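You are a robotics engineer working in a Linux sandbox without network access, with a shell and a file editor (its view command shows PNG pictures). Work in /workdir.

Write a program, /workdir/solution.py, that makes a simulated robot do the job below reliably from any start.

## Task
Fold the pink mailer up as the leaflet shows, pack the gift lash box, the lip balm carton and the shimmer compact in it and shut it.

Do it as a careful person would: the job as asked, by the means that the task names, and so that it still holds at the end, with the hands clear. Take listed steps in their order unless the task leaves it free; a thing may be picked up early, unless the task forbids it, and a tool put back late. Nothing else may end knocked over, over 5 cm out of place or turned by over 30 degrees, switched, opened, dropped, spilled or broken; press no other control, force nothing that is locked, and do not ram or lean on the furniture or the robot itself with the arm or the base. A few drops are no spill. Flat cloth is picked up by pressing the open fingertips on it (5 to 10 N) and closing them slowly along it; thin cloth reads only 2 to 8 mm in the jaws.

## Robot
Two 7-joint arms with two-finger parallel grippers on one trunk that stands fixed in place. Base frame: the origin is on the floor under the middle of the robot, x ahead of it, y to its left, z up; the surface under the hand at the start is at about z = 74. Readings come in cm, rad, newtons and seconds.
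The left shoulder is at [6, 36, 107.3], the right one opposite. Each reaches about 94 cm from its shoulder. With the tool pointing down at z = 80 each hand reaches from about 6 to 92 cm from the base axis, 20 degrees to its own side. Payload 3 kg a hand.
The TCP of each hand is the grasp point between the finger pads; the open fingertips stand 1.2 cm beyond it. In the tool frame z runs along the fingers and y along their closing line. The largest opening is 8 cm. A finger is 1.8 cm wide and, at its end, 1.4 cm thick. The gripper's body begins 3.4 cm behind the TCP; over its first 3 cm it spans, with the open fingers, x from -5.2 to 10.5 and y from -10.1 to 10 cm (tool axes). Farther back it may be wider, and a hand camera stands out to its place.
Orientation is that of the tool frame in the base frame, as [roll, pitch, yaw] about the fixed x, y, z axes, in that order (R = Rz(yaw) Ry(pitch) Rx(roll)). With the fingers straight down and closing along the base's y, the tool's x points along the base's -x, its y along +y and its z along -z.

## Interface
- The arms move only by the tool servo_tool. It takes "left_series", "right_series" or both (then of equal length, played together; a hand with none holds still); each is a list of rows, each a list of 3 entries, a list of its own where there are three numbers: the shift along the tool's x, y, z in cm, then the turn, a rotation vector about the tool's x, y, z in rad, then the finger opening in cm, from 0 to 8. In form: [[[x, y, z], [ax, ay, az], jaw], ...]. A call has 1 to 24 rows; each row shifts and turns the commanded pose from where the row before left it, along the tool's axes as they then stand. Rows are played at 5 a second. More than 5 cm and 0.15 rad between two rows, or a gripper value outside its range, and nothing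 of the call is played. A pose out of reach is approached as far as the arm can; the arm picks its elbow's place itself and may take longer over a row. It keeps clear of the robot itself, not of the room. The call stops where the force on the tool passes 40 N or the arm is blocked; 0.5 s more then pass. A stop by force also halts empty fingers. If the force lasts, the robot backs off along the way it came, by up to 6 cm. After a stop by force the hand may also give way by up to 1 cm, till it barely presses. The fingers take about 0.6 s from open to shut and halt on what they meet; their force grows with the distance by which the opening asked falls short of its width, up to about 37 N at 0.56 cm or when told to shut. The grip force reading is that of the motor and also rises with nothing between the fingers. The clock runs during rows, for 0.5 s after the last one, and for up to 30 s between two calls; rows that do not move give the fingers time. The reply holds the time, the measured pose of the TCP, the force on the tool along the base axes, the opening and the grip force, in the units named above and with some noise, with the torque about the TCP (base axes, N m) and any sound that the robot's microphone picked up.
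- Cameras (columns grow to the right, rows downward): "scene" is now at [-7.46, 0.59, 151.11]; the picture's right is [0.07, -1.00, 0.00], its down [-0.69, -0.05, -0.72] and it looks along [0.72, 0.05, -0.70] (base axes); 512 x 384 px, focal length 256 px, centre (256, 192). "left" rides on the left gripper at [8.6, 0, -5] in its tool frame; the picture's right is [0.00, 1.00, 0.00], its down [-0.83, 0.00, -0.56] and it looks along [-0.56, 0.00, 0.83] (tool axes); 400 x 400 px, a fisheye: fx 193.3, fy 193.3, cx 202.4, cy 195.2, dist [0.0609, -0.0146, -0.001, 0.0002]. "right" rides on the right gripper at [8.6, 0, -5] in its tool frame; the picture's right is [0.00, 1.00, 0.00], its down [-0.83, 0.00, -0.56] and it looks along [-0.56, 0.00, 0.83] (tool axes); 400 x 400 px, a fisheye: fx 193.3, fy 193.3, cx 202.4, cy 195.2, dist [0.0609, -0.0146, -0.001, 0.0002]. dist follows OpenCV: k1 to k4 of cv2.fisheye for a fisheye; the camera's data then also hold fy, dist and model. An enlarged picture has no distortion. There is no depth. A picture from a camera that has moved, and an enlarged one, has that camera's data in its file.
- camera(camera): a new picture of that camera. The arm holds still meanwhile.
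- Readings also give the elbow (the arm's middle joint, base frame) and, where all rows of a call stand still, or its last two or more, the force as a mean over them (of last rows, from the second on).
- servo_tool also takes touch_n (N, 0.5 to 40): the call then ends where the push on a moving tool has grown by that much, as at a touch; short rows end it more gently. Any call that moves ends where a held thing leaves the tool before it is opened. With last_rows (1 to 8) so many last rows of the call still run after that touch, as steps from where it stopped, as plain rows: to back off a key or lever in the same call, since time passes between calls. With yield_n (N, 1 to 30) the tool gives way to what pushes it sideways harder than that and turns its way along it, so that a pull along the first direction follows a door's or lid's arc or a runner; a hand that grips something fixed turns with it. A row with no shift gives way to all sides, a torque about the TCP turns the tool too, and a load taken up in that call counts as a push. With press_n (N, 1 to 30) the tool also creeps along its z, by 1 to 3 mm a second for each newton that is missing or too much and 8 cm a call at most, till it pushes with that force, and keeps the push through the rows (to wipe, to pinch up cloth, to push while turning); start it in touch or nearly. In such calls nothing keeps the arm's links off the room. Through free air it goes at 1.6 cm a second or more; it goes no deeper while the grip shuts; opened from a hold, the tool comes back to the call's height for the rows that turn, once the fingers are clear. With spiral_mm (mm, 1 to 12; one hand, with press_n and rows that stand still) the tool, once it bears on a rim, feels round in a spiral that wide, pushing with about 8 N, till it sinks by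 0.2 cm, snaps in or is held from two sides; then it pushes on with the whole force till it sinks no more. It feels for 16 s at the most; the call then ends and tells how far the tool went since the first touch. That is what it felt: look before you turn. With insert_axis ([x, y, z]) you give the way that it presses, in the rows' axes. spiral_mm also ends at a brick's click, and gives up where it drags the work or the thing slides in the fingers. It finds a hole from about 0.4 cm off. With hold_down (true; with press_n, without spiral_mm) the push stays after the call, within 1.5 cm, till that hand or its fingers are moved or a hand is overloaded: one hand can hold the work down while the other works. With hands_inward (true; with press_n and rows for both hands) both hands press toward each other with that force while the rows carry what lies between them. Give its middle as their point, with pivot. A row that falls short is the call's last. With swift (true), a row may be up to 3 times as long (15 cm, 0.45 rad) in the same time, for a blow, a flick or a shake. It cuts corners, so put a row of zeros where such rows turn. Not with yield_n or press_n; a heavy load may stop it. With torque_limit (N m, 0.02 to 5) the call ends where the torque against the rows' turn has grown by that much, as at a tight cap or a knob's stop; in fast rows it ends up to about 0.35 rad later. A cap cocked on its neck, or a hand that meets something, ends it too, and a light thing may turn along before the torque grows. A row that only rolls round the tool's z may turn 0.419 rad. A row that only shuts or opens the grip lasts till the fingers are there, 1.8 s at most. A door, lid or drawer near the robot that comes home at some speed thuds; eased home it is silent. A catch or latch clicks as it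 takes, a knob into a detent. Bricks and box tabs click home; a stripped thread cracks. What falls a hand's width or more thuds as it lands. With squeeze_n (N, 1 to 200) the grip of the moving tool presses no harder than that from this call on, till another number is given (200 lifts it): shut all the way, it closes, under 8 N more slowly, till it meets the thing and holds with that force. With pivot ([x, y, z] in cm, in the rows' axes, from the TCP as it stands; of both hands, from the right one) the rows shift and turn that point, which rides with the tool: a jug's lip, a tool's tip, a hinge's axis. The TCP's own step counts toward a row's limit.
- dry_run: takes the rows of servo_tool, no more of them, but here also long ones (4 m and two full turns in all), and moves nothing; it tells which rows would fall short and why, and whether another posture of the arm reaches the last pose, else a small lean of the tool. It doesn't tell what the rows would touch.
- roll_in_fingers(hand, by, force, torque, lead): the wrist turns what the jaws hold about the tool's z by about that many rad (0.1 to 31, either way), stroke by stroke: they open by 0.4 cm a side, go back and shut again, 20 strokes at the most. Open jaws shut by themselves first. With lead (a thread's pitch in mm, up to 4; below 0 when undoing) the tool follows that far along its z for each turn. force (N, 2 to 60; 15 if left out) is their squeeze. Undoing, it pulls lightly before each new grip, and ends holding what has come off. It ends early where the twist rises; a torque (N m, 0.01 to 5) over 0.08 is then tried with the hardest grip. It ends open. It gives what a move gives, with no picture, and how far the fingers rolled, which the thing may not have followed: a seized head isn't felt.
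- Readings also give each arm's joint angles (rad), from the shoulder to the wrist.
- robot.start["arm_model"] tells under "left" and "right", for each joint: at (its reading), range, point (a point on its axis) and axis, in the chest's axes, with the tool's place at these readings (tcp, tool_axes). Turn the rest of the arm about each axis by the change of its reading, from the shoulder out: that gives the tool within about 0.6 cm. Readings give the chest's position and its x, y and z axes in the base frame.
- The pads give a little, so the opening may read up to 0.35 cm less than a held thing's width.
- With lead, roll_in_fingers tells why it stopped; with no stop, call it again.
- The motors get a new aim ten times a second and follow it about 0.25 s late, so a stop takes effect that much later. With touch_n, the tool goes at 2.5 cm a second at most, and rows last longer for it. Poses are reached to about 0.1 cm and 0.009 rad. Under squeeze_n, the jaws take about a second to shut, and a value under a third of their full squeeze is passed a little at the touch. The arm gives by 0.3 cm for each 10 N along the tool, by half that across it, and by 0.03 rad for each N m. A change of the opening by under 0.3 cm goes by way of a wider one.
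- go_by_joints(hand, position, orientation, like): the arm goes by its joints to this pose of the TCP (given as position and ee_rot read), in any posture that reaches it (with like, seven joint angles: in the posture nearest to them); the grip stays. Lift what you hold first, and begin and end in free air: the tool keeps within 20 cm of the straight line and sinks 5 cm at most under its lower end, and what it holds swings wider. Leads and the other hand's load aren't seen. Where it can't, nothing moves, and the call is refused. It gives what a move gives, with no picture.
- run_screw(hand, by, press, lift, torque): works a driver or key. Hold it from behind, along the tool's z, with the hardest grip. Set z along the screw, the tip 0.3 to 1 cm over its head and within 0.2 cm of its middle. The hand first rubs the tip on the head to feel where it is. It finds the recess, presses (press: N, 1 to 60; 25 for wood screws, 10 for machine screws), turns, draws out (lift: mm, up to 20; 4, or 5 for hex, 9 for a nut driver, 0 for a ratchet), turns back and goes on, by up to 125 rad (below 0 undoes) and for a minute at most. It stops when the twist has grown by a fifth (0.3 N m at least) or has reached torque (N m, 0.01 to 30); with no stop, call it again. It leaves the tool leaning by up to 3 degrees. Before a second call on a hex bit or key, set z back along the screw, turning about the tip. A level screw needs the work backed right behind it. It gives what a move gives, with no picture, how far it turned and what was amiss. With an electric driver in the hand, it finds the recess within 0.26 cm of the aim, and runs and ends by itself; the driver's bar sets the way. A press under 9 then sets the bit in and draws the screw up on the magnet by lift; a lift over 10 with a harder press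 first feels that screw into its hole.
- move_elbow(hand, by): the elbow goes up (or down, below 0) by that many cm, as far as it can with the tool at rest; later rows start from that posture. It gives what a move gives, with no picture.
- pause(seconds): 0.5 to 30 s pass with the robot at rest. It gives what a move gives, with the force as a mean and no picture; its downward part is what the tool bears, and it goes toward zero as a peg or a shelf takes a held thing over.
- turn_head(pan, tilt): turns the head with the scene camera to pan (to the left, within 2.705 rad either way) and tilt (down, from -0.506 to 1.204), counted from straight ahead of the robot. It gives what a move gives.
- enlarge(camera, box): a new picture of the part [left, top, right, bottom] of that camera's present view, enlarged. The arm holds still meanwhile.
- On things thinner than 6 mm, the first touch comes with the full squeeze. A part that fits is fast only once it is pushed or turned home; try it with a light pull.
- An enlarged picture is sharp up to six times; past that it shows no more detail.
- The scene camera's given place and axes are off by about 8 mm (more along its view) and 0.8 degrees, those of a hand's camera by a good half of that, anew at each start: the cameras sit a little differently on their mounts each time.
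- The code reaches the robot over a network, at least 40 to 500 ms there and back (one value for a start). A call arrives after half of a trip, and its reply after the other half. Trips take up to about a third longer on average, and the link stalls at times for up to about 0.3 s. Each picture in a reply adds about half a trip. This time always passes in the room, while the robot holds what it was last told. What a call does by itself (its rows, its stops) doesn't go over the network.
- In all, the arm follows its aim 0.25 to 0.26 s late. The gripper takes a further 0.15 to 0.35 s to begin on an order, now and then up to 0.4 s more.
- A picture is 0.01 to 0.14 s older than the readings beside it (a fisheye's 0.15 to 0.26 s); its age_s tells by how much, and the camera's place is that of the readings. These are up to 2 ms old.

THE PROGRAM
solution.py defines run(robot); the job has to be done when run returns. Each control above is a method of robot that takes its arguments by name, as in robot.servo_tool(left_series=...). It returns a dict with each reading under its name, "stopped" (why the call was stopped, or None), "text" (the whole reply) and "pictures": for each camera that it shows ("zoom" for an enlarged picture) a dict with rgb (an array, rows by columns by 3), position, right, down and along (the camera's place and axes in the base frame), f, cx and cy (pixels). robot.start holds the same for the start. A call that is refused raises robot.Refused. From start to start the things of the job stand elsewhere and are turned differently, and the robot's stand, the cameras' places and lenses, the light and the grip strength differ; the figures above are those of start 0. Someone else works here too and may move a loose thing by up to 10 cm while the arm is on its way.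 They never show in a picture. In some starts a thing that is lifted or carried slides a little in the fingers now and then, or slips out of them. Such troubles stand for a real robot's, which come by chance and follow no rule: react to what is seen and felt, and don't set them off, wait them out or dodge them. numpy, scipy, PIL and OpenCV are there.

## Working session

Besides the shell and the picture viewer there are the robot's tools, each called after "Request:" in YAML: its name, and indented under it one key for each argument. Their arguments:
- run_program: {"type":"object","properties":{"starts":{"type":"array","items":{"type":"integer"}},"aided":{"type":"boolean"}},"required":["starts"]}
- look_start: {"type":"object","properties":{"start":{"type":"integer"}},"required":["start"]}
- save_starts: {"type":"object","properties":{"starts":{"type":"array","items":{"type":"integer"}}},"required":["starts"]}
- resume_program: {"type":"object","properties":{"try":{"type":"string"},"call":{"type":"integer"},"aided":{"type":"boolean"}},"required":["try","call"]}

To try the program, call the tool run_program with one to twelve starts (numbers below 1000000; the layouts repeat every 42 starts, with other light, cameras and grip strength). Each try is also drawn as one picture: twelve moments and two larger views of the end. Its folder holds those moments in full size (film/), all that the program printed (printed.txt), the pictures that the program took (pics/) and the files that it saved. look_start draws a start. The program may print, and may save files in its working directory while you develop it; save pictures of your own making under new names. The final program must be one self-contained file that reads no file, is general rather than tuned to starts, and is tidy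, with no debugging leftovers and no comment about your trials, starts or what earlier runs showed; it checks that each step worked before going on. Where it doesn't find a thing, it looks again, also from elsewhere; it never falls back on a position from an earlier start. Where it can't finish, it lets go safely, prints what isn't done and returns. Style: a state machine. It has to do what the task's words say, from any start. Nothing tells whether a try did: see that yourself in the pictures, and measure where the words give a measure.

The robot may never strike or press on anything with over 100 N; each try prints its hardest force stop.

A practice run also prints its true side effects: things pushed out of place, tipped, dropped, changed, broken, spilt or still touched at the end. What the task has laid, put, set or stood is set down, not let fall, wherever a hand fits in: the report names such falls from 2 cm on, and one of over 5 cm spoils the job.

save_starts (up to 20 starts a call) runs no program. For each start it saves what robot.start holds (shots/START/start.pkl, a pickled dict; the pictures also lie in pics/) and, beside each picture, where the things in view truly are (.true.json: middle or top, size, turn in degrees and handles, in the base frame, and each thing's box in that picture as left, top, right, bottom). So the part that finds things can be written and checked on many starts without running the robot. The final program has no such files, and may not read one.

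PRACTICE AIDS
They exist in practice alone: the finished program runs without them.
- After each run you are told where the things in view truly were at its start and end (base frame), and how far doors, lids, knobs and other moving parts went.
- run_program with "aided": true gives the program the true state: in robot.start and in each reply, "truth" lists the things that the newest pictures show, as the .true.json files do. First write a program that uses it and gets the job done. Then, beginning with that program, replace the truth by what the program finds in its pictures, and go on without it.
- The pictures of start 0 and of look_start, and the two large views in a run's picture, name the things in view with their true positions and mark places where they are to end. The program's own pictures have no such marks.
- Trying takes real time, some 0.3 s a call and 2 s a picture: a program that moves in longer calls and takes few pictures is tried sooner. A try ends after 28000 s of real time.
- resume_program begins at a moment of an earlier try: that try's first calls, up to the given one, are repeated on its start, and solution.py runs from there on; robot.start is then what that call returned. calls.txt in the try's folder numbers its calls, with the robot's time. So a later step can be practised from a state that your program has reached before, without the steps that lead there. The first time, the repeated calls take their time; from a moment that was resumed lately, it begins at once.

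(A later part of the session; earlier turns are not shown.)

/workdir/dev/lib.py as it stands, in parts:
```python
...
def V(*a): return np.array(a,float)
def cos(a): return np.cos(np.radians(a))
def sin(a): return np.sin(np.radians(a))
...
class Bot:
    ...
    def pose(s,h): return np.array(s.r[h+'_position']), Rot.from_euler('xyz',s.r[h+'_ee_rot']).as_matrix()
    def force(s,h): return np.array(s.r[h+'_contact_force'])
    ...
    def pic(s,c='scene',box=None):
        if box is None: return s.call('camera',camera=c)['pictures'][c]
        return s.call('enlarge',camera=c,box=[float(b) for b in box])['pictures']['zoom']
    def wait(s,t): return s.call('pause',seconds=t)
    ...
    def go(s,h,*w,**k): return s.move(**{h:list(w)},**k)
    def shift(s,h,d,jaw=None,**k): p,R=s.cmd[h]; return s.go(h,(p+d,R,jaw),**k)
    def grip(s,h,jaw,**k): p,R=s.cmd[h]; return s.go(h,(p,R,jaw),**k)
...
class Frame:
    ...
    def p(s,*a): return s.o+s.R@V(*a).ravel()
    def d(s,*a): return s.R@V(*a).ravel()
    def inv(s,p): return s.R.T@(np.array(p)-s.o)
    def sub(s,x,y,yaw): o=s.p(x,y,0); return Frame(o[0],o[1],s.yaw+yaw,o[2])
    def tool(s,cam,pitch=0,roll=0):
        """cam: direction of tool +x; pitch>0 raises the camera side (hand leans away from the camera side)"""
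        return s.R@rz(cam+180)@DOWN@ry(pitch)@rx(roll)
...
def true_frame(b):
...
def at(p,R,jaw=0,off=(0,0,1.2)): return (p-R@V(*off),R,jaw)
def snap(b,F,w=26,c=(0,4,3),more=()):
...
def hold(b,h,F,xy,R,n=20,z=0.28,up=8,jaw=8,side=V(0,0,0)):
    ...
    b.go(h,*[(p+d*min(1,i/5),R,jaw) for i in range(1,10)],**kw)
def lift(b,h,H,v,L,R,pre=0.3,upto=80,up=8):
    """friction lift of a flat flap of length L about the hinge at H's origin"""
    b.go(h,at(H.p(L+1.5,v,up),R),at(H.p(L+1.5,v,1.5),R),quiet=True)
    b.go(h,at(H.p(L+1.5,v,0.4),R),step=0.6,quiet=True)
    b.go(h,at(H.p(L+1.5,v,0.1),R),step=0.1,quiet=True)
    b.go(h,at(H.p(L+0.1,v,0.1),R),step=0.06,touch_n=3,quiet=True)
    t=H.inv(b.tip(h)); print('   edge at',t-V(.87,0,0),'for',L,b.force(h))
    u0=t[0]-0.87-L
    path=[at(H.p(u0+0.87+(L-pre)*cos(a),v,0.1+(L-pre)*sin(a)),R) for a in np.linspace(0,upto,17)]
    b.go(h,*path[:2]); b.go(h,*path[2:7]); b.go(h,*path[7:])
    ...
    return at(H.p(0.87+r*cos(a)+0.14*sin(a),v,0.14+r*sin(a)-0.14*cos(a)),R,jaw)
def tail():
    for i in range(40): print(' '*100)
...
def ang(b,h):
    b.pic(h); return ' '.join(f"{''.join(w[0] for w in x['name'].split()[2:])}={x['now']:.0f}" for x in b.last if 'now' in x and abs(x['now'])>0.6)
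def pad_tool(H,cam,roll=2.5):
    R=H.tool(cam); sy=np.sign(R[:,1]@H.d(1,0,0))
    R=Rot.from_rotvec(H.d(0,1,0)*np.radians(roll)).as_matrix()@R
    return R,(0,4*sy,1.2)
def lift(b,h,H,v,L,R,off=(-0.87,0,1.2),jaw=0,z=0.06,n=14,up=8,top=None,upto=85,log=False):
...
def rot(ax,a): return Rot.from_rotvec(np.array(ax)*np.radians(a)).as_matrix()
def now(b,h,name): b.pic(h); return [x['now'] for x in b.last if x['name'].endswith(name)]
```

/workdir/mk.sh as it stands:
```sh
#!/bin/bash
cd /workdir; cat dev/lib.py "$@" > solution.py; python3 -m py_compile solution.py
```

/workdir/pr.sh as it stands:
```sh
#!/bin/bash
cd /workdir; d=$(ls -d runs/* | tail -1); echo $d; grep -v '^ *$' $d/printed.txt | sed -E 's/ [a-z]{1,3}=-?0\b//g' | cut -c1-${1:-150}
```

Request:
run_program:
  starts: [1]
  aided: true

```text
start 1: the program ran to its end; ended at 44 s after 28 calls; force stops 0; side effects: pr box is still touched; picture: runs/027_start1/film.png
truly, at the start (base frame, cm): pink mailer middle [55.9, 10.0, 74.1], turned -86.0 degrees; gift lash box middle [69.8, -24.9, 75.4], turned -7.0 degrees; pink mailer inside top [56.3, 10.0, 74.3], turned -86.0 degrees; lip balm carton middle [61.1, -23.9, 75.4], turned -7.0 degrees; shimmer compact middle [52.4, -22.8, 75.4], turned -97.0 degrees; pink mailer left back ear middle [64.3, 23.5, 74.1], turned to 0.0 degrees (shut 90.0, open 0.0); pink mailer left lid wing middle [74.1, 23.0, 74.1], turned to 0.0 degrees (shut 90.0, open 0.0); pink mailer left outer wall middle [54.9, 23.4, 74.1], turned to 0.0 degrees (shut 90.0, open 0.0); pink mailer left wall top middle [54.6, 26.9, 74.1], turned to 0.0 degrees (shut 90.0, open 0.0); pink mailer left inner wall middle [54.4, 30.3, 74.1], turned to 0.0 degrees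 (shut 90.0, open 0.0); pink mailer back wall middle [65.5, 10.7, 74.1], turned to -0.0 degrees (shut 90.0, open 0.0); pink mailer lid middle [74.8, 11.5, 74.1], turned to 0.0 degrees (shut 90.0, open 0.0); gift board middle [61.1, -23.9, 74.3], turned -97.0 degrees; pink mailer left front ear middle [45.6, 22.1, 74.1], turned to -0.0 degrees (shut 90.0, open 0.0); pink mailer tuck flap middle [83.8, 12.2, 74.1], turned to -0.0 degrees (shut 90.0, open 0.0); pink mailer front wall middle [46.5, 9.2, 74.1], turned to 0.0 degrees (shut 90.0, open 0.0)
truly, at the end (base frame, cm): pink mailer middle [56.0, 10.0, 74.1], turned -85.0 degrees; gift lash box middle [69.8, -24.9, 75.4], turned -7.0 degrees; pink mailer inside top [56.4, 10.0, 74.3], turned -85.0 degrees; lip balm carton middle [61.1, -23.9, 75.4], turned -7.0 degrees; shimmer compact middle [52.4, -22.8, 75.4], turned -97.0 degrees; pink mailer back wall middle [65.6, 10.8, 74.1], turned to 0.0 degrees (shut 90.0, open 0.0); pink mailer front wall middle [46.6, 9.2, 74.2], turned to -0.0 degrees (shut 90.0, open 0.0); pink mailer left outer wall middle [54.9, 23.4, 74.1], turned to 0.0 degrees (shut 90.0, open 0.0); pink mailer left back ear middle [64.3, 23.6, 74.2], turned to 0.0 degrees (shut 90.0, open 0.0); pink mailer right front ear middle [47.7, -3.6, 74.2], turned to -0.0 degrees (shut 90.0, open 0.0); pink mailer left wall top middle [54.6, 26.9, 74.2], turned to -0.0 degrees (shut 90.0, open 0.0); pink mailer lid middle [74.9, 11.6, 74.2], turned to -0.0 degrees (shut 90.0, open 0.0); pink mailer left front ear middle [45.6, 22.0, 74.1], turned to 0.0 degrees (shut 90.0, open 0.0); pink mailer right outer wall middle [57.2, -3.5, 74.2], turned to 0.0 degrees (shut 90.0, open 0.0); pink mailer right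 back ear middle [66.5, -2.0, 74.2], turned to 0.0 degrees (shut 90.0, open 0.0); pink mailer left inner wall middle [54.3, 30.3, 74.2], turned to -0.0 degrees (shut 90.0, open 0.0)
truly, parts that move: pink mailer left back ear turns from 90 (shut) to 0 (open) degrees: 0 at the start, 0 to 0 on the way, 0 at the end; pink mailer left lid wing turns from 90 (shut) to 0 (open) degrees: 0 at the start, 0 to 0 on the way, 0 at the end; pink mailer left outer wall turns from 90 (shut) to 0 (open) degrees: 0 at the start, 0 to 0 on the way, 0 at the end; pink mailer left wall top turns from 90 (shut) to 0 (open) degrees: 0 at the start, 0 to 0 on the way, -0 at the end; pink mailer left inner wall turns from 90 (shut) to 0 (open) degrees: 0 at the start, 0 to 0 on the way, -0 at the end; pink mailer back wall turns from 90 (shut) to 0 (open) degrees: -0 at the start, -0 to -0 on the way, 0 at the end; pink mailer lid turns from 90 (shut) to 0 (open) degrees: 0 at the start, 0 to 0 on the way, -0 at the end; pink mailer left front ear turns from 90 (shut) to 0 (open) degrees: -0 at the start, -0 to -0 on the way, 0 at the end
```

```bash
cd /workdir && ./pr.sh 190
```

```text
runs/027_start1
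Frame(55.93,10.00,-85.50)
#4 t=11.4 l e [ 0.44 -0.15  0.03] 0.6d F [1.8, 0.4, 20.1] w 7.97 
    in [6.27 3.53 0.1 ] [4.07 0.68 1.3 ] [-0.0] 0
    press [6.25 3.53 0.09] [7.66 0.5  2.5 ] [-0.0] 0
    pried [6.14 3.56 0.54] [6.24 1.52 0.  ] [3.6] 0
    up [5.57 3.58 2.01] [0.21 0.08 0.3 ] [-0.0] 0
    up [4.95 3.56 3.44] [ 0.18 -0.22 -0.2 ] [-0.0] 0
    45 [3.49 3.6  3.3 ] [1.   0.02 0.7 ] [-0.0] 0
    60 [2.52 3.59 4.07] [ 0.45  0.57 -0.1 ] [-0.0] 0
    75 [1.41 3.54 4.47] [ 0.29 -0.12  0.8 ] [-0.0] 0
    90 [0.25 3.55 4.74] [-0.35 -0.67 -0.1 ] [-0.0] 0
#25 t=42.1 r e [-0.05 -0.02  0.09] 0.3d F [0.3, -0.1, -0.1] w 0.01 
    off [4.18 3.51 4.83] [-0.29  0.12 -0.1 ] [-0.0] 0
   snap#28 [56.0, 10.0, 74.1] -85.0 tilt 0
```

```bash
cd /workdir
cat > dev/e10.py <<'E'
def run_(robot):
    b=Bot(robot); F=true_frame(b); print(F)
    hold(b,'left',F,(-3.5,3),F.tool(90,-35),n=20,side=F.d(0,-3,0))
    H=F.sub(0,-6.4,-90); v=5; h='right'; L=6.3; W=2; S=W+2.8
    R0=F.tool(-90); sy=np.sign(R0[:,1]@H.d(0,1,0))
    oA=(-0.87,sy*S/2,1.2); oB=(-0.87,-sy*S/2,1.2)
    def Rr(rho,psi,phi=0): return rot(H.d(0,1,0),phi)@rot(V(0,0,1),psi)@rot(H.d(1,0,0),rho)@R0
    A=lambda u,w,rho,psi: at(H.p(u,v+S/2,w),Rr(rho,psi),W,oA)
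    B=lambda u,w,rho,psi,phi=0: at(H.p(u,v-S/2,w),Rr(rho,psi,phi),W,oB)
    def where(o): p,Q=b.pose(h); return H.inv(p+Q@V(*o))
    def fu(): return H.R.T@b.force(h)
    def log(t): print('   ',t,'A',where(oA),'B',where(oB),fu(),now(b,h,'front wall'),b.T['pink mailer']['tilt'])
    z=0.06; psi=5
    b.go(h,A(L+0.7,8,0,psi),A(L+0.7,1.2,0,psi),quiet=True); b.go(h,A(L+0.7,0.5,0,psi),step=0.4,quiet=True)
    u=L-0.4; b.go(h,A(L+0.7,z,0,psi),A(u,z,0,psi),step=0.1,quiet=True); log('in')
    for i in range(3):
        f=fu()[0]
        if f>7: break
        u-=np.clip((9-f)/20,0.15,0.4); b.go(h,A(u,z,0,psi),step=0.1,quiet=True); log('press')
    e=where(oA)[0]; d=e-u; rho=6
    b.go(h,*[A(u,z+S*sin(a),a,psi) for a in np.linspace(1,rho,6)],quiet=True); log('A up')
    b.go(h,*[A(u,z+S*sin(rho),rho,a) for a in np.linspace(psi,0,4)[1:]],*[B(u,z,rho,a) for a in np.linspace(0,-psi,4)[1:]],quiet=True); log('B in')
    ov=S*sin(rho)-z
    def Q(w,phi):
        th=np.arcsin((w+ov)/L)
        return B(e-L+L*np.cos(th)-ov*np.tan(np.radians(phi))-d*0.8,w,rho,-psi,phi)
    b.go(h,*[Q(z+1.74*sin(a),a) for a in np.linspace(2,16,8)],quiet=True); log('pried')
    b.go(h,*[Q(w,16) for w in np.linspace(0.7,1.7,6)],quiet=True); log('up')
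    b.go(h,*[Q(w,16) for w in np.linspace(1.9,3,6)],quiet=True); log('up')
    def Sx(a,r=4.6): return B(r*cos(a)+.14*sin(a),.14+r*sin(a)-.14*cos(a),np.interp(a,[40,80],[rho,0]),np.interp(a,[40,80],[-psi,0]),np.interp(a,[40,80],[16,0]))
    for a in (45,60,75,90):
        b.go(h,Sx(a),step=0.4,quiet=True); log(a)
    b.shift(h,H.d(4,0,0)); log('off'); snap(b,F)
E
./mk.sh dev/e10.py
```

```text
(no output)
```

Request:
run_program:
  starts: [1]
  aided: true

```text
start 1: the program ran to its end; ended at 47 s after 32 calls; force stops 0; side effects: pr box is still touched; picture: runs/028_start1/film.png
truly, at the start (base frame, cm): pink mailer middle [55.9, 10.0, 74.1], turned -86.0 degrees; gift lash box middle [69.8, -24.9, 75.4], turned -7.0 degrees; pink mailer inside top [56.3, 10.0, 74.3], turned -86.0 degrees; lip balm carton middle [61.1, -23.9, 75.4], turned -7.0 degrees; shimmer compact middle [52.4, -22.8, 75.4], turned -97.0 degrees; pink mailer left back ear middle [64.3, 23.5, 74.1], turned to 0.0 degrees (shut 90.0, open 0.0); pink mailer left lid wing middle [74.1, 23.0, 74.1], turned to 0.0 degrees (shut 90.0, open 0.0); pink mailer left outer wall middle [54.9, 23.4, 74.1], turned to 0.0 degrees (shut 90.0, open 0.0); pink mailer left wall top middle [54.6, 26.9, 74.1], turned to 0.0 degrees (shut 90.0, open 0.0); pink mailer left inner wall middle [54.4, 30.3, 74.1], turned to 0.0 degrees (shut 90.0, open 0.0); pink mailer back wall middle [65.5, 10.7, 74.1], turned to -0.0 degrees (shut 90.0, open 0.0); pink mailer lid middle [74.8, 11.5, 74.1], turned to 0.0 degrees (shut 90.0, open 0.0); gift board middle [61.1, -23.9, 74.3], turned -97.0 degrees; pink mailer left front ear middle [45.6, 22.1, 74.1], turned to -0.0 degrees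 (shut 90.0, open 0.0); pink mailer tuck flap middle [83.8, 12.2, 74.1], turned to -0.0 degrees (shut 90.0, open 0.0); pink mailer front wall middle [46.5, 9.2, 74.1], turned to 0.0 degrees (shut 90.0, open 0.0)
truly, at the end (base frame, cm): pink mailer middle [56.3, 10.1, 74.1], turned -85.0 degrees; gift lash box middle [69.8, -24.9, 75.4], turned -7.0 degrees; pink mailer inside top [56.7, 10.1, 74.3], turned -85.0 degrees; lip balm carton middle [61.1, -23.9, 75.4], turned -7.0 degrees; shimmer compact middle [52.4, -22.8, 75.4], turned -97.0 degrees; pink mailer front wall middle [47.6, 9.3, 76.2], turned to 41.2 degrees (shut 90.0, open 0.0); pink mailer back wall middle [65.9, 10.9, 74.1], turned to 0.0 degrees (shut 90.0, open 0.0); pink mailer right front ear middle [48.9, -3.5, 76.1], turned to -0.0 degrees (shut 90.0, open 0.0); pink mailer left outer wall middle [55.1, 23.5, 74.2], turned to 0.2 degrees (shut 90.0, open 0.0); pink mailer left back ear middle [64.5, 23.7, 74.2], turned to 0.1 degrees (shut 90.0, open 0.0); pink mailer left wall top middle [54.8, 27.0, 74.2], turned to -0.0 degrees (shut 90.0, open 0.0); pink mailer left front ear middle [46.5, 22.1, 76.1], turned to 0.0 degrees (shut 90.0, open 0.0); pink mailer lid middle [75.2, 11.8, 74.2], turned to 0.0 degrees (shut 90.0, open 0.0); pink mailer right outer wall middle [57.6, -3.4, 74.2], turned to 0.1 degrees (shut 90.0, open 0.0); pink mailer right back ear middle [66.9, -1.9, 74.2], turned to 0.0 degrees (shut 90.0, open 0.0); pink mailer left inner wall middle [54.5, 30.4, 74.2], turned to -0.0 degrees (shut 90.0, open 0.0)
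truly, parts that move: pink mailer left back ear turns from 90 (shut) to 0 (open) degrees: 0 at the start, 0 to 0.1 on the way, 0.1 at the end; pink mailer left lid wing turns from 90 (shut) to 0 (open) degrees: 0 at the start, 0 to 0 on the way, 0 at the end; pink mailer left outer wall turns from 90 (shut) to 0 (open) degrees: 0 at the start, 0 to 0.2 on the way, 0.2 at the end; pink mailer left wall top turns from 90 (shut) to 0 (open) degrees: 0 at the start, 0 to 0 on the way, -0 at the end; pink mailer left inner wall turns from 90 (shut) to 0 (open) degrees: 0 at the start, 0 to 0 on the way, -0 at the end; pink mailer back wall turns from 90 (shut) to 0 (open) degrees: -0 at the start, -0 to 0.8 on the way, 0 at the end; pink mailer lid turns from 90 (shut) to 0 (open) degrees: 0 at the start, 0 to 0 on the way, 0 at the end; pink mailer left front ear turns from 90 (shut) to 0 (open) degrees: -0 at the start, -0 to -0 on the way, 0 at the end
```

```bash
cd /workdir && ./pr.sh 190
```

```text
runs/028_start1
Frame(55.93,10.00,-85.50)
#4 t=11.3 l e [ 0.41 -0.19  0.03] 0.5d F [0.8, 0.1, 19.1] w 8.02 
    in A [6.21 7.49 0.06] B [6.6  2.7  0.05] [6.05 1.73 1.7 ] [-0.0] 0
    press A [6.16 7.51 0.05] B [6.55 2.72 0.04] [8.74 2.72 1.3 ] [-0.0] 0
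    A up A [6.12 7.48 0.5 ] B [6.53 2.73 0.01] [7.51 2.32 2.4 ] [4.1] 0
    B in A [6.54 7.47 0.55] B [6.14 2.71 0.05] [6.8  0.97 1.6 ] [4.0] 0
    pried A [6.48 7.41 0.87] B [5.95 2.66 0.5 ] [6.42 2.6  0.6 ] [7.8] 0
    up A [6.32 7.44 1.79] B [5.79 2.68 1.4 ] [ 8.29  2.16 -1.3 ] [13.9] 1
    up A [5.61 7.43 3.27] B [5.07 2.68 2.88] [ 8.08  1.97 -0.6 ] [31.0] 0
    45 A [4.19 7.2  3.76] B [3.76 2.43 3.43] [9.97 0.52 5.1 ] [45.0] 0
    60 A [3.06 7.21 4.36] B [2.85 2.42 4.17] [ 6.88 -1.85  3.4 ] [57.4] 0
    75 A [1.66 7.28 4.7 ] B [1.63 2.48 4.65] [ 5.99 -1.58  1.9 ] [71.5] 0
    90 A [0.39 7.32 4.79] B [0.41 2.52 4.77] [ 3.33 -1.06  1.8 ] [83.4] 0
#29 t=45.2 r e [-0.17 -0.04  0.01] 0.4d F [0.2, 0.7, 0.3] w 1.99 
    off A [4.3  7.43 4.77] B [4.31 2.63 4.74] [-0.25 -0.68  0.3 ] [41.2] 0
   snap#32 [56.3, 10.1, 74.1] -85.0 tilt 0 fw=41
```

```bash
cd /workdir
cat show_layouts.py; ls; ls shots/0 shots/0/pics; python3 - <<'E'
import json
t=json.load(open('/workdir/shots/0/pics/000_scene.true.json'))
print(json.dumps(t)[:1500])
E
```

```text
import json,pickle
for s in range(30):
    T={}
    for c in ['scene','left','right']:
        for t in json.load(open(f'shots/{s}/pics/000_{c}.true.json'))['things']: T[t['name']]=t
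    st=pickle.load(open(f'shots/{s}/start.pkl','rb'))
    print(s, st['left_position'], st['right_position'], st['chest position'], st['head pan, tilt'])
    for n,t in T.items():
        if 'size' in t: print('    ',n,t.get('centre',t.get('top')),t['size'],t['yaw'])
__pycache__
dev
mk.sh
mont.py
pics
pr.sh
runs
shots
show_layouts.py
solution.py
start0
shots/0:
pics
start.pkl

shots/0/pics:
000_left.json
000_left.png
000_left.true.json
000_right.json
000_right.png
000_right.true.json
000_scene.json
000_scene.png
000_scene.true.json
{"time_s": 0.0, "things": [{"name": "pink mailer", "centre": [69.0, 25.3, 74.1], "size": [20.6, 12.8, 0.3], "yaw": -5.0, "tilt": 0, "foot_top_z": [74.0, 74.3], "box": [184, 184, 227, 220]}, {"name": "gift lash box", "centre": [62.0, -10.9, 75.4], "size": [4.5, 8.5, 1.6], "yaw": -152.0, "tilt": 0, "foot_top_z": [74.6, 76.2], "box": [280, 207, 304, 224]}, {"name": "pink mailer inside", "top": [69.1, 25.7, 74.3], "size": [16.2, 10.1], "yaw": -5.0}, {"name": "lip balm carton", "centre": [69.8, -6.7, 75.4], "size": [4.5, 6.0, 1.6], "yaw": -152.0, "tilt": 0, "foot_top_z": [74.6, 76.2], "box": [273, 195, 290, 208]}, {"name": "shimmer compact", "centre": [77.5, -2.5, 75.4], "size": [5.0, 5.0, 1.6], "yaw": 118.0, "tilt": 0, "foot_top_z": [74.6, 76.2], "box": [266, 183, 278, 193]}, {"name": "gift board", "centre": [69.8, -6.7, 74.3], "size": [15.0, 27.0, 0.6], "yaw": 118.0, "tilt": 0, "foot_top_z": [74.0, 74.6], "box": [253, 179, 314, 232]}, {"name": "pink mailer left inner wall", "centre": [48.7, 27.2, 74.1], "handles": [[46.4, 27.4, 74.1]], "moves": "turns", "axis": [0.09, 1.0, 0.0], "pivot": [51.8, 26.9, 74.1], "now": 0.0, "shut_open": [90.0, 0.0], "box": [173, 230, 209, 248]}, {"name": "pink mailer left wall top", "centre": [52.1, 26.9, 74.1], "moves":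 "turns", "axis": [0.09, 1.0, 0.0], "pivot": [52.5, 26.8, 74.1], "now": 0.0, "shut_open": [90.0, 0.0], "box": [178, 229, 210, 234]}, {"name": "pink mailer left outer wall", "centre": [55.6, 26.5, 74.1], "moves": "turns", "axis": [0.09
```

```bash
cd /workdir && cat > dev/lay.py <<'E'
import json,pickle,numpy as np,cv2
def rot(a): a=np.radians(a); return np.array([[np.cos(a),-np.sin(a)],[np.sin(a),np.cos(a)]])
half=[(0,-12.7),(10,-12.7),(15.9,-11),(15.9,-6.6),(23.5,-6),(23.5,6),(15.9,6.6),(15.9,11),(10,12.7),(14.6,18),(14.6,23),(9,25),(8.7,30.8)]
OUT=np.array(half+[(-x,y) for x,y in half[::-1]])
ims=[];S=2.0
for s in range(30):
    T={}
    for c in ['scene','left','right']:
        for t in json.load(open(f'shots/{s}/pics/000_{c}.true.json'))['things']: T[t['name']]=t
    st=pickle.load(open(f'shots/{s}/start.pkl','rb')); P=st['pictures']['scene']
    X,Y=np.meshgrid(np.arange(115,15,-1/S),np.arange(80,-60,-1/S),indexing='ij')
    q=np.stack([X,Y,X*0+74],-1)-np.array(P['position']); z=q@P['along']
    u=P['cx']+P['f']*(q@P['right'])/z; v=P['cy']+P['f']*(q@P['down'])/z
    im=cv2.remap(np.array(P['rgb'],np.uint8),u.astype('f4'),v.astype('f4'),cv2.INTER_LINEAR)
    px=lambda p:np.int32(np.c_[(80-p[:,1])*S,(115-p[:,0])*S])
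    m=T['pink mailer']; cv2.polylines(im,[px(OUT@rot(m['yaw']).T+m['centre'][:2])],True,(255,0,0),1)
    for n,t in T.items():
        if 'size' in t and 'mailer' not in n:
            c=np.array([(1,1),(1,-1),(-1,-1),(-1,1)])*np.array(t['size'][:2])/2
            cv2.polylines(im,[px(c@rot(t['yaw']).T+t['centre'][:2])],True,(0,255,0),1)
    for y in (36,-36): cv2.circle(im,(int((80-y)*S),195),3,(0,0,255),-1)
    cv2.putText(im,str(s),(2,12),0,.45,(255,255,0),1); ims.append(im)
cv2.imwrite('/tmp/lay.png',np.vstack([np.hstack(ims[i:i+5]) for i in range(0,30,5)])[...,::-1])
E
python3 dev/lay.py
```

```text
(no output)
```

View /tmp/lay.png

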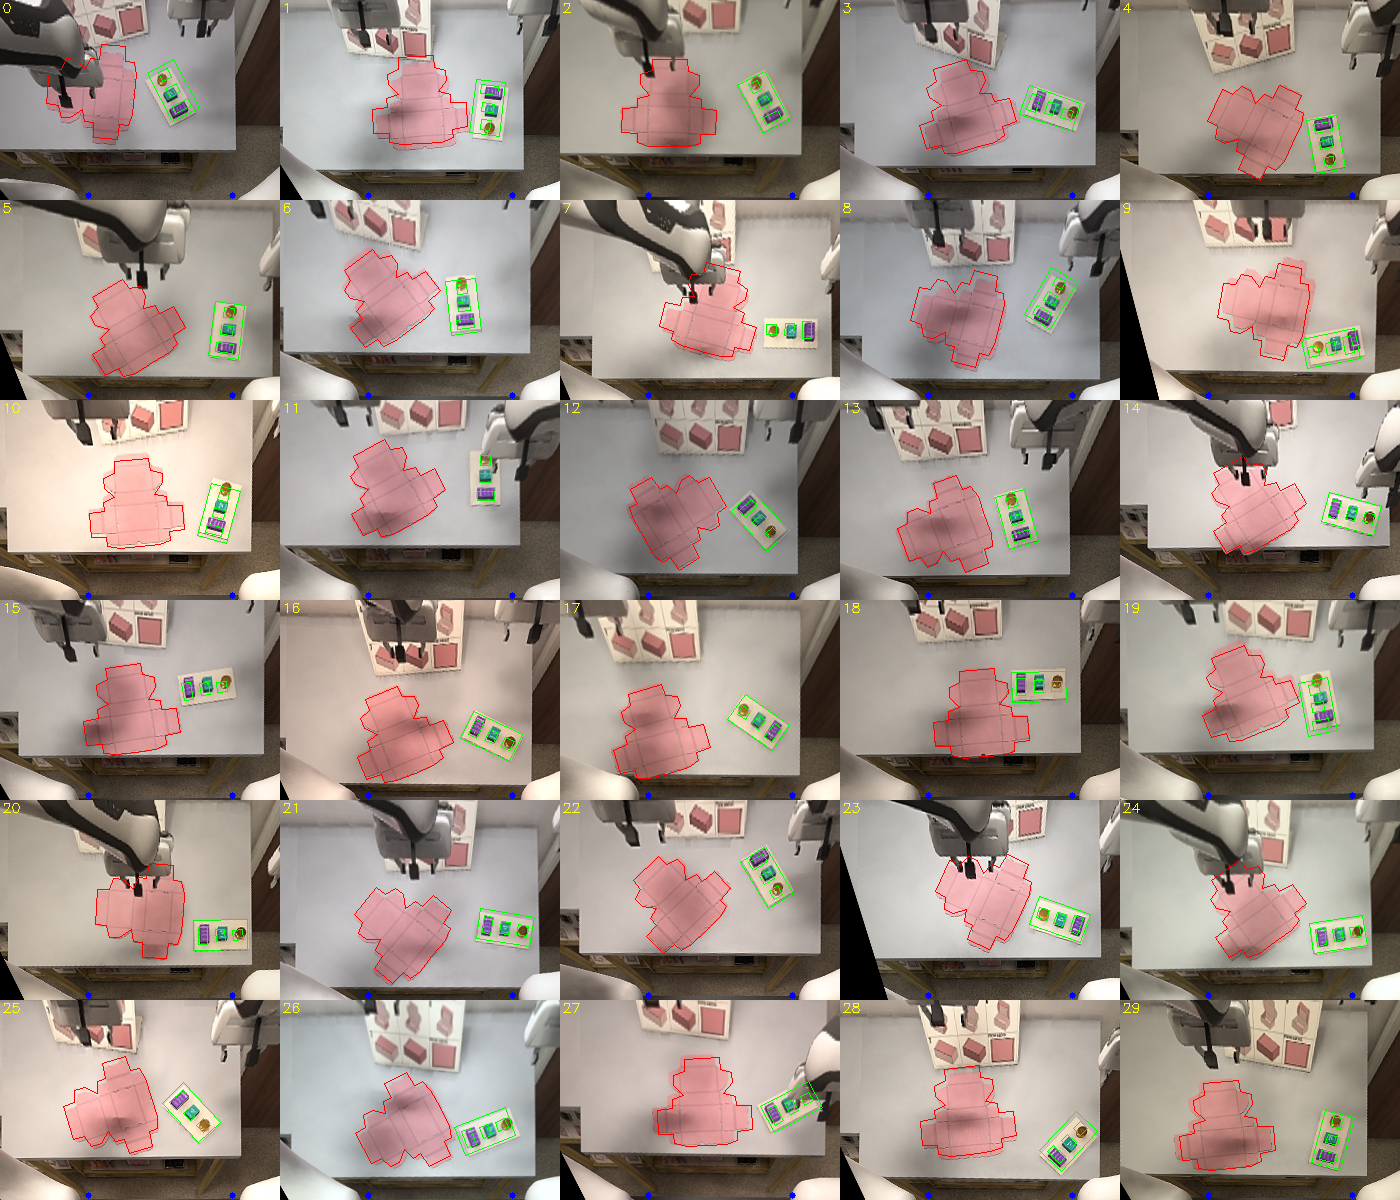

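```bash
cd /workdir
python3 - <<'E'
s=open('/workdir/dev/lib.py').read()
a=s.index('def lift(b,h,H,v,L,R,pre'); b=s.index('def tail()')
s=s[:a]+s[b:]
a=s.index('def pad_tool'); b=s.index('def rot(')
s=s[:a]+s[b:]
open('/workdir/dev/lib.py','w').write(s)
E
cat > dev/steps.py <<'E'
Z=V(0,0,1)
def lerp(x,xs,ys): return float(np.interp(x,xs,ys))
def state(b,h,t=''):
    b.pic(h); m=b.T['pink mailer']
    print(f'   [{t}]#{b.n}',m['centre'],m['yaw'],'tilt',m['tilt'],' '.join(f"{''.join(w[0] for w in x['name'].split()[2:])}={x['now']:.0f}" for x in b.last if 'now' in x and abs(x['now'])>1.5),'L',b.force('left'),'R',b.force('right'))
def walk(b,h,H,v,L,cam,W,n,rise,psi):
    """get a fingertip's face under the edge of a flat flap; returns B(u,w,rho,psi,phi), edge u, give, rho"""
    S=W+2.8; R0=H.tool(cam); sy=np.sign(R0[:,1]@H.d(0,1,0)); sx=-np.sign(R0[:,0]@H.d(1,0,0))
    oA=(0.87*sx,sy*S/2,1.2); oB=(0.87*sx,-sy*S/2,1.2)
    def Rr(rho,psi,phi=0): return rot(H.d(0,1,0),phi)@rot(Z,psi)@rot(H.d(1,0,0),rho)@R0
    A=lambda u,w,rho,psi: at(H.p(u,v+S/2,w),Rr(rho,psi),W,oA)
    B=lambda u,w,rho,psi,phi=0: at(H.p(u,v-S/2,w),Rr(rho,psi,phi),W,oB)
    def where(o): p,Q=b.pose(h); return H.inv(p+Q@V(*o))
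    def fu(): return H.R.T@b.force(h)
    z=0.06; u=L-n/22
    b.go(h,A(L+0.7,10,0,psi),A(L+0.7,1.2,0,psi),quiet=True)
    b.go(h,*[A(L+0.7,w,0,psi) for w in (0.8,0.5,0.3,0.18,z)],A(u,z,0,psi),step=0.12,quiet=True) 
    for i in range(3):
        f=fu()[0]; print('   press',where(oA),fu())
        if f>n*0.78: break
        u-=np.clip((n-f)/20,0.1,0.4); b.go(h,A(u,z,0,psi),step=0.1,quiet=True)
    e=where(oA)[0]; rho=np.degrees(np.arcsin(rise/S))
    b.go(h,*[A(u,z+S*sin(a),a,psi) for a in np.linspace(0,rho,7)[1:]],*[A(u,z+rise,rho,a) for a in np.linspace(psi,0,4)[1:]],*[B(u,z,rho,a) for a in np.linspace(0,-psi,4)[1:]],quiet=True)
    print('   B in',where(oB),fu())
    return B,e,e-u,rho
def front_wall(b,F,h='right',g='left'):
    hold(b,g,F,(-3.5,3),F.tool(90,-35),n=20,side=F.d(0,-3,0))
    H=F.sub(0,-6.4,-90); L=6.3; psi=5; rise=0.5
    B,e,d,rho=walk(b,h,H,5,L,0,2,9,rise,psi)
    def Q(w,phi): return B(e-L+np.sqrt(L*L-(w+rise-0.1)**2)-rise*np.tan(np.radians(phi))-d*0.8,w,rho,-psi,phi)
    b.go(h,*[Q(0.06+1.74*sin(a),a) for a in np.linspace(2,16,8)],*[Q(w,16) for w in np.linspace(0.7,3,12)],quiet=True)
    def S(a,r=5): k=lerp(a,[40,80],[1,0]); return B(e-L+r*cos(a)+.14*sin(a),.14+r*sin(a)-.14*cos(a),rho*k,-psi*k,16*k)
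    b.go(h,*[S(a) for a in range(42,97,5)],quiet=True); b.wait(2); state(b,h,'fw up')
    b.go(h,*[S(a) for a in (80,65,50)],B(7,4.5,0,0,0),B(7,12,0,0,0),quiet=True)
    b.shift(g,V(0,0,3),quiet=True); b.shift(g,V(0,10,15),quiet=True)
def wall_grip(F,h,x,a,jaw,r=3.6,z=0):
    """jaws round the front wall standing at angle a"""
    R=rot(F.d(1,0,0),90-a)@F.tool(0 if h=='right' else 180)
    return at(F.p(x,-6.4-r*cos(a),z+0.14+r*sin(a)),R,jaw)
def pinch_front(b,F,h,x,a=58,upto=90):
    b.go(h,wall_grip(F,h,x,a,5,14),wall_grip(F,h,x,a,5,7.5),quiet=True)
    b.go(h,wall_grip(F,h,x,a,5),step=1,quiet=True); b.grip(h,0,squeeze_n=200)
    if upto!=a: b.go(h,*[wall_grip(F,h,x,t,0) for t in np.linspace(a,upto,8)[1:]],quiet=True)
def carry(b,F,G,h,x,a):
    n=int(max(np.linalg.norm(G.o-F.o)/1.0,abs(G.yaw-F.yaw)/3))+2
    P=[Frame(*(F.o+(G.o-F.o)*t)[:2],F.yaw+(G.yaw-F.yaw)*t) for t in np.linspace(0,1,n)]
    b.go(h,*[wall_grip(f,h,x,a,0,z=0.4) for f in P],wall_grip(G,h,x,a,0))
def let_go_front(b,F,h,x,a):
    b.go(h,wall_grip(F,h,x,a,4),quiet=True); b.go(h,wall_grip(F,h,x,a,4,14),quiet=True)
def back_wall(b,F,h='left',g='right',top=145):
    s=-1
    hold(b,g,F,(3,-0.5),F.tool(-90),n=15)
    H=F.sub(9.22*s,20.4,180); L=5.38; psi=7; rise=0.65
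    B,e,d,rho=walk(b,h,H,0,L,180,0,5,rise,psi); state(b,h,'walked')
    def Q(phi): k=lerp(phi,[15,45],[1,0]); return B(e-d*0.8-lerp(phi,[0,45],[0,0.8]),0.06+1.74*sin(phi)+lerp(phi,[0,45],[0,0.4]),rho*k,-psi*k,phi)
    b.go(h,*[Q(a) for a in np.linspace(0,45,16)[1:]]); state(b,h,'pried')
    def S(a,r=13.8):
        phi=lerp(a,[10,30],[45,75]); R=rot(H.d(0,1,0),phi)@H.tool(180)
        k=0.87*abs(cos(a))+1.4*abs(sin(a))+0.14
        return at(F.p(s*lerp(a,[10,30],[14,12.7]),6.4+r*cos(a)+k*sin(a),0.14+r*sin(a)-k*cos(a)),R,0)
    b.go(h,*[S(a) for a in range(10,31,2)]); state(b,h,'30')
    b.go(h,*[S(a) for a in range(34,91,4)]); state(b,h,'90')
    b.go(h,*[S(a) for a in (80,70,60,52)],quiet=True)
    b.shift(g,V(0,0,10),quiet=True)
    hold(b,g,F,(20.5,0),F.tool(0,-8),n=20,up=10); state(b,h,'held')
    b.go(h,*[S(a,lerp(a,[52,120],[14.5,13])) for a in range(56,121,4)]); state(b,h,'120')
    b.go(h,*[S(a,13) for a in np.linspace(124,top,6)]); b.wait(4); state(b,h,'top')
    b.go(h,*[S(a,13) for a in np.linspace(top,65,12)],quiet=True)
    b.shift(h,F.d(s*8,0,4),quiet=True); state(b,h,'off')
    b.shift(g,V(0,0,12),quiet=True)
E
cat > dev/e11.py <<'E'
def run_(robot):
    b=Bot(robot); F=true_frame(b); print(F)
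    front_wall(b,F); snap(b,F); F=true_frame(b)
    pinch_front(b,F,'right',3,58,58); G=Frame(47,24,-90); carry(b,F,G,'right',3,58); let_go_front(b,G,'right',3,58)
    b.go('left',at(G.p(-22,18,15),G.tool(180)),quiet=True); b.shift('right',V(0,-15,5),quiet=True)
    snap(b,G); F=true_frame(b); print(F,b.n)
    back_wall(b,F); snap(b,F)
E
./mk.sh dev/steps.py dev/e11.py
```

```text
(no output)
```

Request:
run_program:
  starts: [1]
  aided: true

```text
start 1: the program ran to its end; ended at 174 s after 71 calls; force stops 0; side effects: none; picture: runs/029_start1/film.png
truly, at the start (base frame, cm): pink mailer middle [55.9, 10.0, 74.1], turned -86.0 degrees; gift lash box middle [69.8, -24.9, 75.4], turned -7.0 degrees; pink mailer inside top [56.3, 10.0, 74.3], turned -86.0 degrees; lip balm carton middle [61.1, -23.9, 75.4], turned -7.0 degrees; shimmer compact middle [52.4, -22.8, 75.4], turned -97.0 degrees; pink mailer left back ear middle [64.3, 23.5, 74.1], turned to 0.0 degrees (shut 90.0, open 0.0); pink mailer left lid wing middle [74.1, 23.0, 74.1], turned to 0.0 degrees (shut 90.0, open 0.0); pink mailer left outer wall middle [54.9, 23.4, 74.1], turned to 0.0 degrees (shut 90.0, open 0.0); pink mailer left wall top middle [54.6, 26.9, 74.1], turned to 0.0 degrees (shut 90.0, open 0.0); pink mailer left inner wall middle [54.4, 30.3, 74.1], turned to 0.0 degrees (shut 90.0, open 0.0); pink mailer back wall middle [65.5, 10.7, 74.1], turned to -0.0 degrees (shut 90.0, open 0.0); pink mailer lid middle [74.8, 11.5, 74.1], turned to 0.0 degrees (shut 90.0, open 0.0); gift board middle [61.1, -23.9, 74.3], turned -97.0 degrees; pink mailer left front ear middle [45.6, 22.1, 74.1], turned to -0.0 degrees (shut 90.0, open 0.0); pink mailer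 tuck flap middle [83.8, 12.2, 74.1], turned to -0.0 degrees (shut 90.0, open 0.0); pink mailer front wall middle [46.5, 9.2, 74.1], turned to 0.0 degrees (shut 90.0, open 0.0)
truly, at the end (base frame, cm): pink mailer middle [48.4, 24.0, 74.1], turned -90.0 degrees; gift lash box middle [69.8, -24.9, 75.4], turned -7.0 degrees; pink mailer inside top [48.8, 24.0, 74.3], turned -90.0 degrees; lip balm carton middle [61.1, -23.9, 75.4], turned -7.0 degrees; shimmer compact middle [52.4, -22.8, 75.4], turned -97.0 degrees; pink mailer left back ear middle [57.8, 36.9, 74.2], turned to 0.0 degrees (shut 90.0, open 0.0); pink mailer left lid wing middle [67.5, 35.6, 74.2], turned to 0.0 degrees (shut 90.0, open 0.0); pink mailer right inner wall middle [48.4, 3.6, 74.2], turned to 0.0 degrees (shut 90.0, open 0.0); pink mailer right wall top middle [48.4, 7.0, 74.2], turned to -0.0 degrees (shut 90.0, open 0.0); pink mailer right outer wall middle [48.4, 10.5, 74.2], turned to 0.0 degrees (shut 90.0, open 0.0); pink mailer left wall top middle [48.4, 41.0, 74.2], turned to -0.0 degrees (shut 90.0, open 0.0); pink mailer left inner wall middle [48.4, 44.4, 74.2], turned to -0.0 degrees (shut 90.0, open 0.0); pink mailer left outer wall middle [48.4, 37.5, 74.2], turned to 0.0 degrees (shut 90.0, open 0.0); pink mailer right front ear middle [40.0, 11.2, 76.4], turned to -0.0 degrees (shut 90.0, open 0.0); pink mailer right back ear middle [57.8, 11.2, 74.2], turned to 0.2 degrees (shut 90.0, open 0.0); pink mailer back wall middle [58.0, 24.0, 74.1], turned to -0.0 degrees (shut 90.0, open 0.0)
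truly, parts that move: pink mailer left back ear turns from 90 (shut) to 0 (open) degrees: 0 at the start, 0 to 0.1 on the way, 0 at the end; pink mailer left lid wing turns from 90 (shut) to 0 (open) degrees: 0 at the start, 0 to 0.1 on the way, 0 at the end; pink mailer left outer wall turns from 90 (shut) to 0 (open) degrees: 0 at the start, 0 to 0.1 on the way, 0 at the end; pink mailer left wall top turns from 90 (shut) to 0 (open) degrees: 0 at the start, 0 to 0 on the way, -0 at the end; pink mailer left inner wall turns from 90 (shut) to 0 (open) degrees: 0 at the start, 0 to 0 on the way, -0 at the end; pink mailer back wall turns from 90 (shut) to 0 (open) degrees: -0 at the start, -0.1 to -0 on the way, -0 at the end; pink mailer lid turns from 90 (shut) to 0 (open) degrees: 0 at the start, 0 to 0 on the way, 0 at the end; pink mailer left front ear turns from 90 (shut) to 0 (open) degrees: -0 at the start, -0 to -0 on the way, -0 at the end
```

```bash
cd /workdir && ./pr.sh 190
```

```text
runs/029_start1
Frame(55.93,10.00,-85.50)
#4 t=11.5 l e [ 0.4  -0.1   0.03] 0.5d F [2.4, 1.9, 18.2] w 8.02 
   press [6.22 7.47 0.07] [6.44 1.5  1.7 ]
   press [6.21 7.46 0.07] [6.35 1.71 1.  ]
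   press [6.14 7.51 0.05] [8.46 2.95 3.2 ]
   B in [6.08 2.74 0.04] [6.7  0.98 0.8 ]
   [fw up]#13 [56.3, 10.0, 74.1] -85.0 tilt 0 fw=88 L [ 4.9  1.3 20.4] R [-2.7  0.2  3.6]
#15 t=40.9 l e [-0.44  0.02 -0.98] 0.4d F [1.0, 0.4, 0.2] w 8.02 
   snap#18 [56.3, 10.0, 74.1] -85.0 tilt 0 fw=48
#21 t=51.4 r e [-0.01 -0.19 -0.02] 0.3d F [1.8, 0.2, 2.5] w 0.26 
#22 t=56.0 r e [-0.18 -0.02 -0.02] 0.4d F [-0.8, -1.2, 2.4] w 0.24 
   snap#27 [48.4, 24.0, 74.2] -90.0 tilt 0 fw=48
Frame(48.42,24.03,-89.72) 27
#30 t=73.4 r e [0.13 0.   0.04] 0.4d F [1.4, -0.7, 14.9] w 8.0 
#32 t=80.4 l e [-0.13  0.55  9.49] 17.9d F [-0.7, 0.0, 1.2] w 0.0 
#37 t=104.3 l e [-0.42  1.01  5.03] 16.4d F [-0.7, -0.4, -1.2] w 0.0 
   press [5.89 1.44 5.02] [-0.4  0.7 -1.2]
#40 t=117.3 l e [0.37 3.58 4.02] 17.2d F [0.0, 0.6, -0.3] w 0.0 
   press [8.22 0.57 3.93] [ 0.6 -0.  -0.3]
#43 t=131.0 l e [0.14 2.58 2.7 ] 15.8d F [0.0, -1.1, 0.9] w 0.0 
   press [7.05 0.83 2.58] [-1.1   0.01  0.9 ]
#45 t=140.7 l e [0.98 4.36 3.66] 17.3d F [-0.7, 0.3, 0.8] w 0.0 
#46 t=141.6 l e [0.43 4.42 3.35] 36.0d F [0.4, 0.5, -0.5] w 0.0 
   B in [ 9.59 -2.63  3.88] [ 0.5 -0.4 -0.5]
   [walked]#47 [48.5, 24.1, 74.1] -90.0 tilt 0 fw=48 L [ 0.4  0.5 -0.5] R [ 0.7 -1.1 15.1]
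#48 t=143.1 l e [0.86 3.92 2.98] 53.3d F [-0.1, -0.2, -0.3] w 0.0 
   [pried]#49 [48.5, 24.1, 74.1] -90.0 tilt 0 fw=48 L [-0.1 -0.2 -0.3] R [ 0.1 -0.7 14.6]
#50 t=144.6 l e [ 2.1   5.13 -1.07] 81.1d F [-0.7, -1.0, 0.3] w 0.0 
   [30]#51 [48.5, 24.1, 74.1] -90.0 tilt 0 fw=48 L [-0.7 -1.   0.3] R [ 0.5 -0.3 15.9]
#53 t=147.3 l e [11.61  4.   -9.65] 81.1d F [-0.1, 0.3, 0.5] w 0.0 
   [90]#54 [48.5, 24.1, 74.1] -90.0 tilt 0 fw=48 L [-0.1  0.3  0.5] R [-0.3 -1.6 15.5]
#55 t=148.9 l e [ 2.71  3.71 -5.12] 77.2d F [0.1, -0.1, 0.4] w 0.0 
#56 t=150.5 r e [-0.08 -0.17 -0.93] 0.2d F [0.7, 0.3, 0.2] w 8.0 
#59 t=158.8 r e [0.09 0.17 0.03] 0.1d F [-0.4, -0.2, 20.9] w 7.99 
   [held]#60 [48.4, 24.1, 74.2] -90.0 tilt 0  L [-0.3  0.8 -0.3] R [-0.4 -0.2 20.9]
#62 t=161.8 l e [13.98  3.68 -8.23] 77.2d F [-0.7, -1.0, -0.2] w 0.0 
   [120]#63 [48.4, 24.1, 74.2] -90.0 tilt 0  L [-0.7 -1.  -0.2] R [-1.3 -0.9 21.3]
#64 t=163.5 l e [17.39  3.21 -4.21] 71.3d F [0.5, 0.0, 0.4] w 0.0 
   [top]#66 [48.4, 24.1, 74.2] -90.0 tilt 0  L [-0.1  0.2 -1.1] R [-0.5  0.3 21.1]
#67 t=169.9 l e [ 0.57  3.13 -6.41] 71.3d F [-0.6, -0.6, 0.9] w 0.0 
#68 t=170.9 l e [ 0.05 -7.83 -3.93] 0.1d F [-0.3, 0.7, 0.0] w 0.0 
   [off]#69 [48.4, 24.1, 74.2] -90.0 tilt 0  L [-0.3  0.7  0. ] R [-1.2 -0.3 21. ]
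#70 t=173.0 r e [-0.23 -0.24 -0.84] 0.2d F [-0.1, -0.3, -0.5] w 8.0 
   snap#71 [48.4, 24.0, 74.1] -90.0 tilt 0
```

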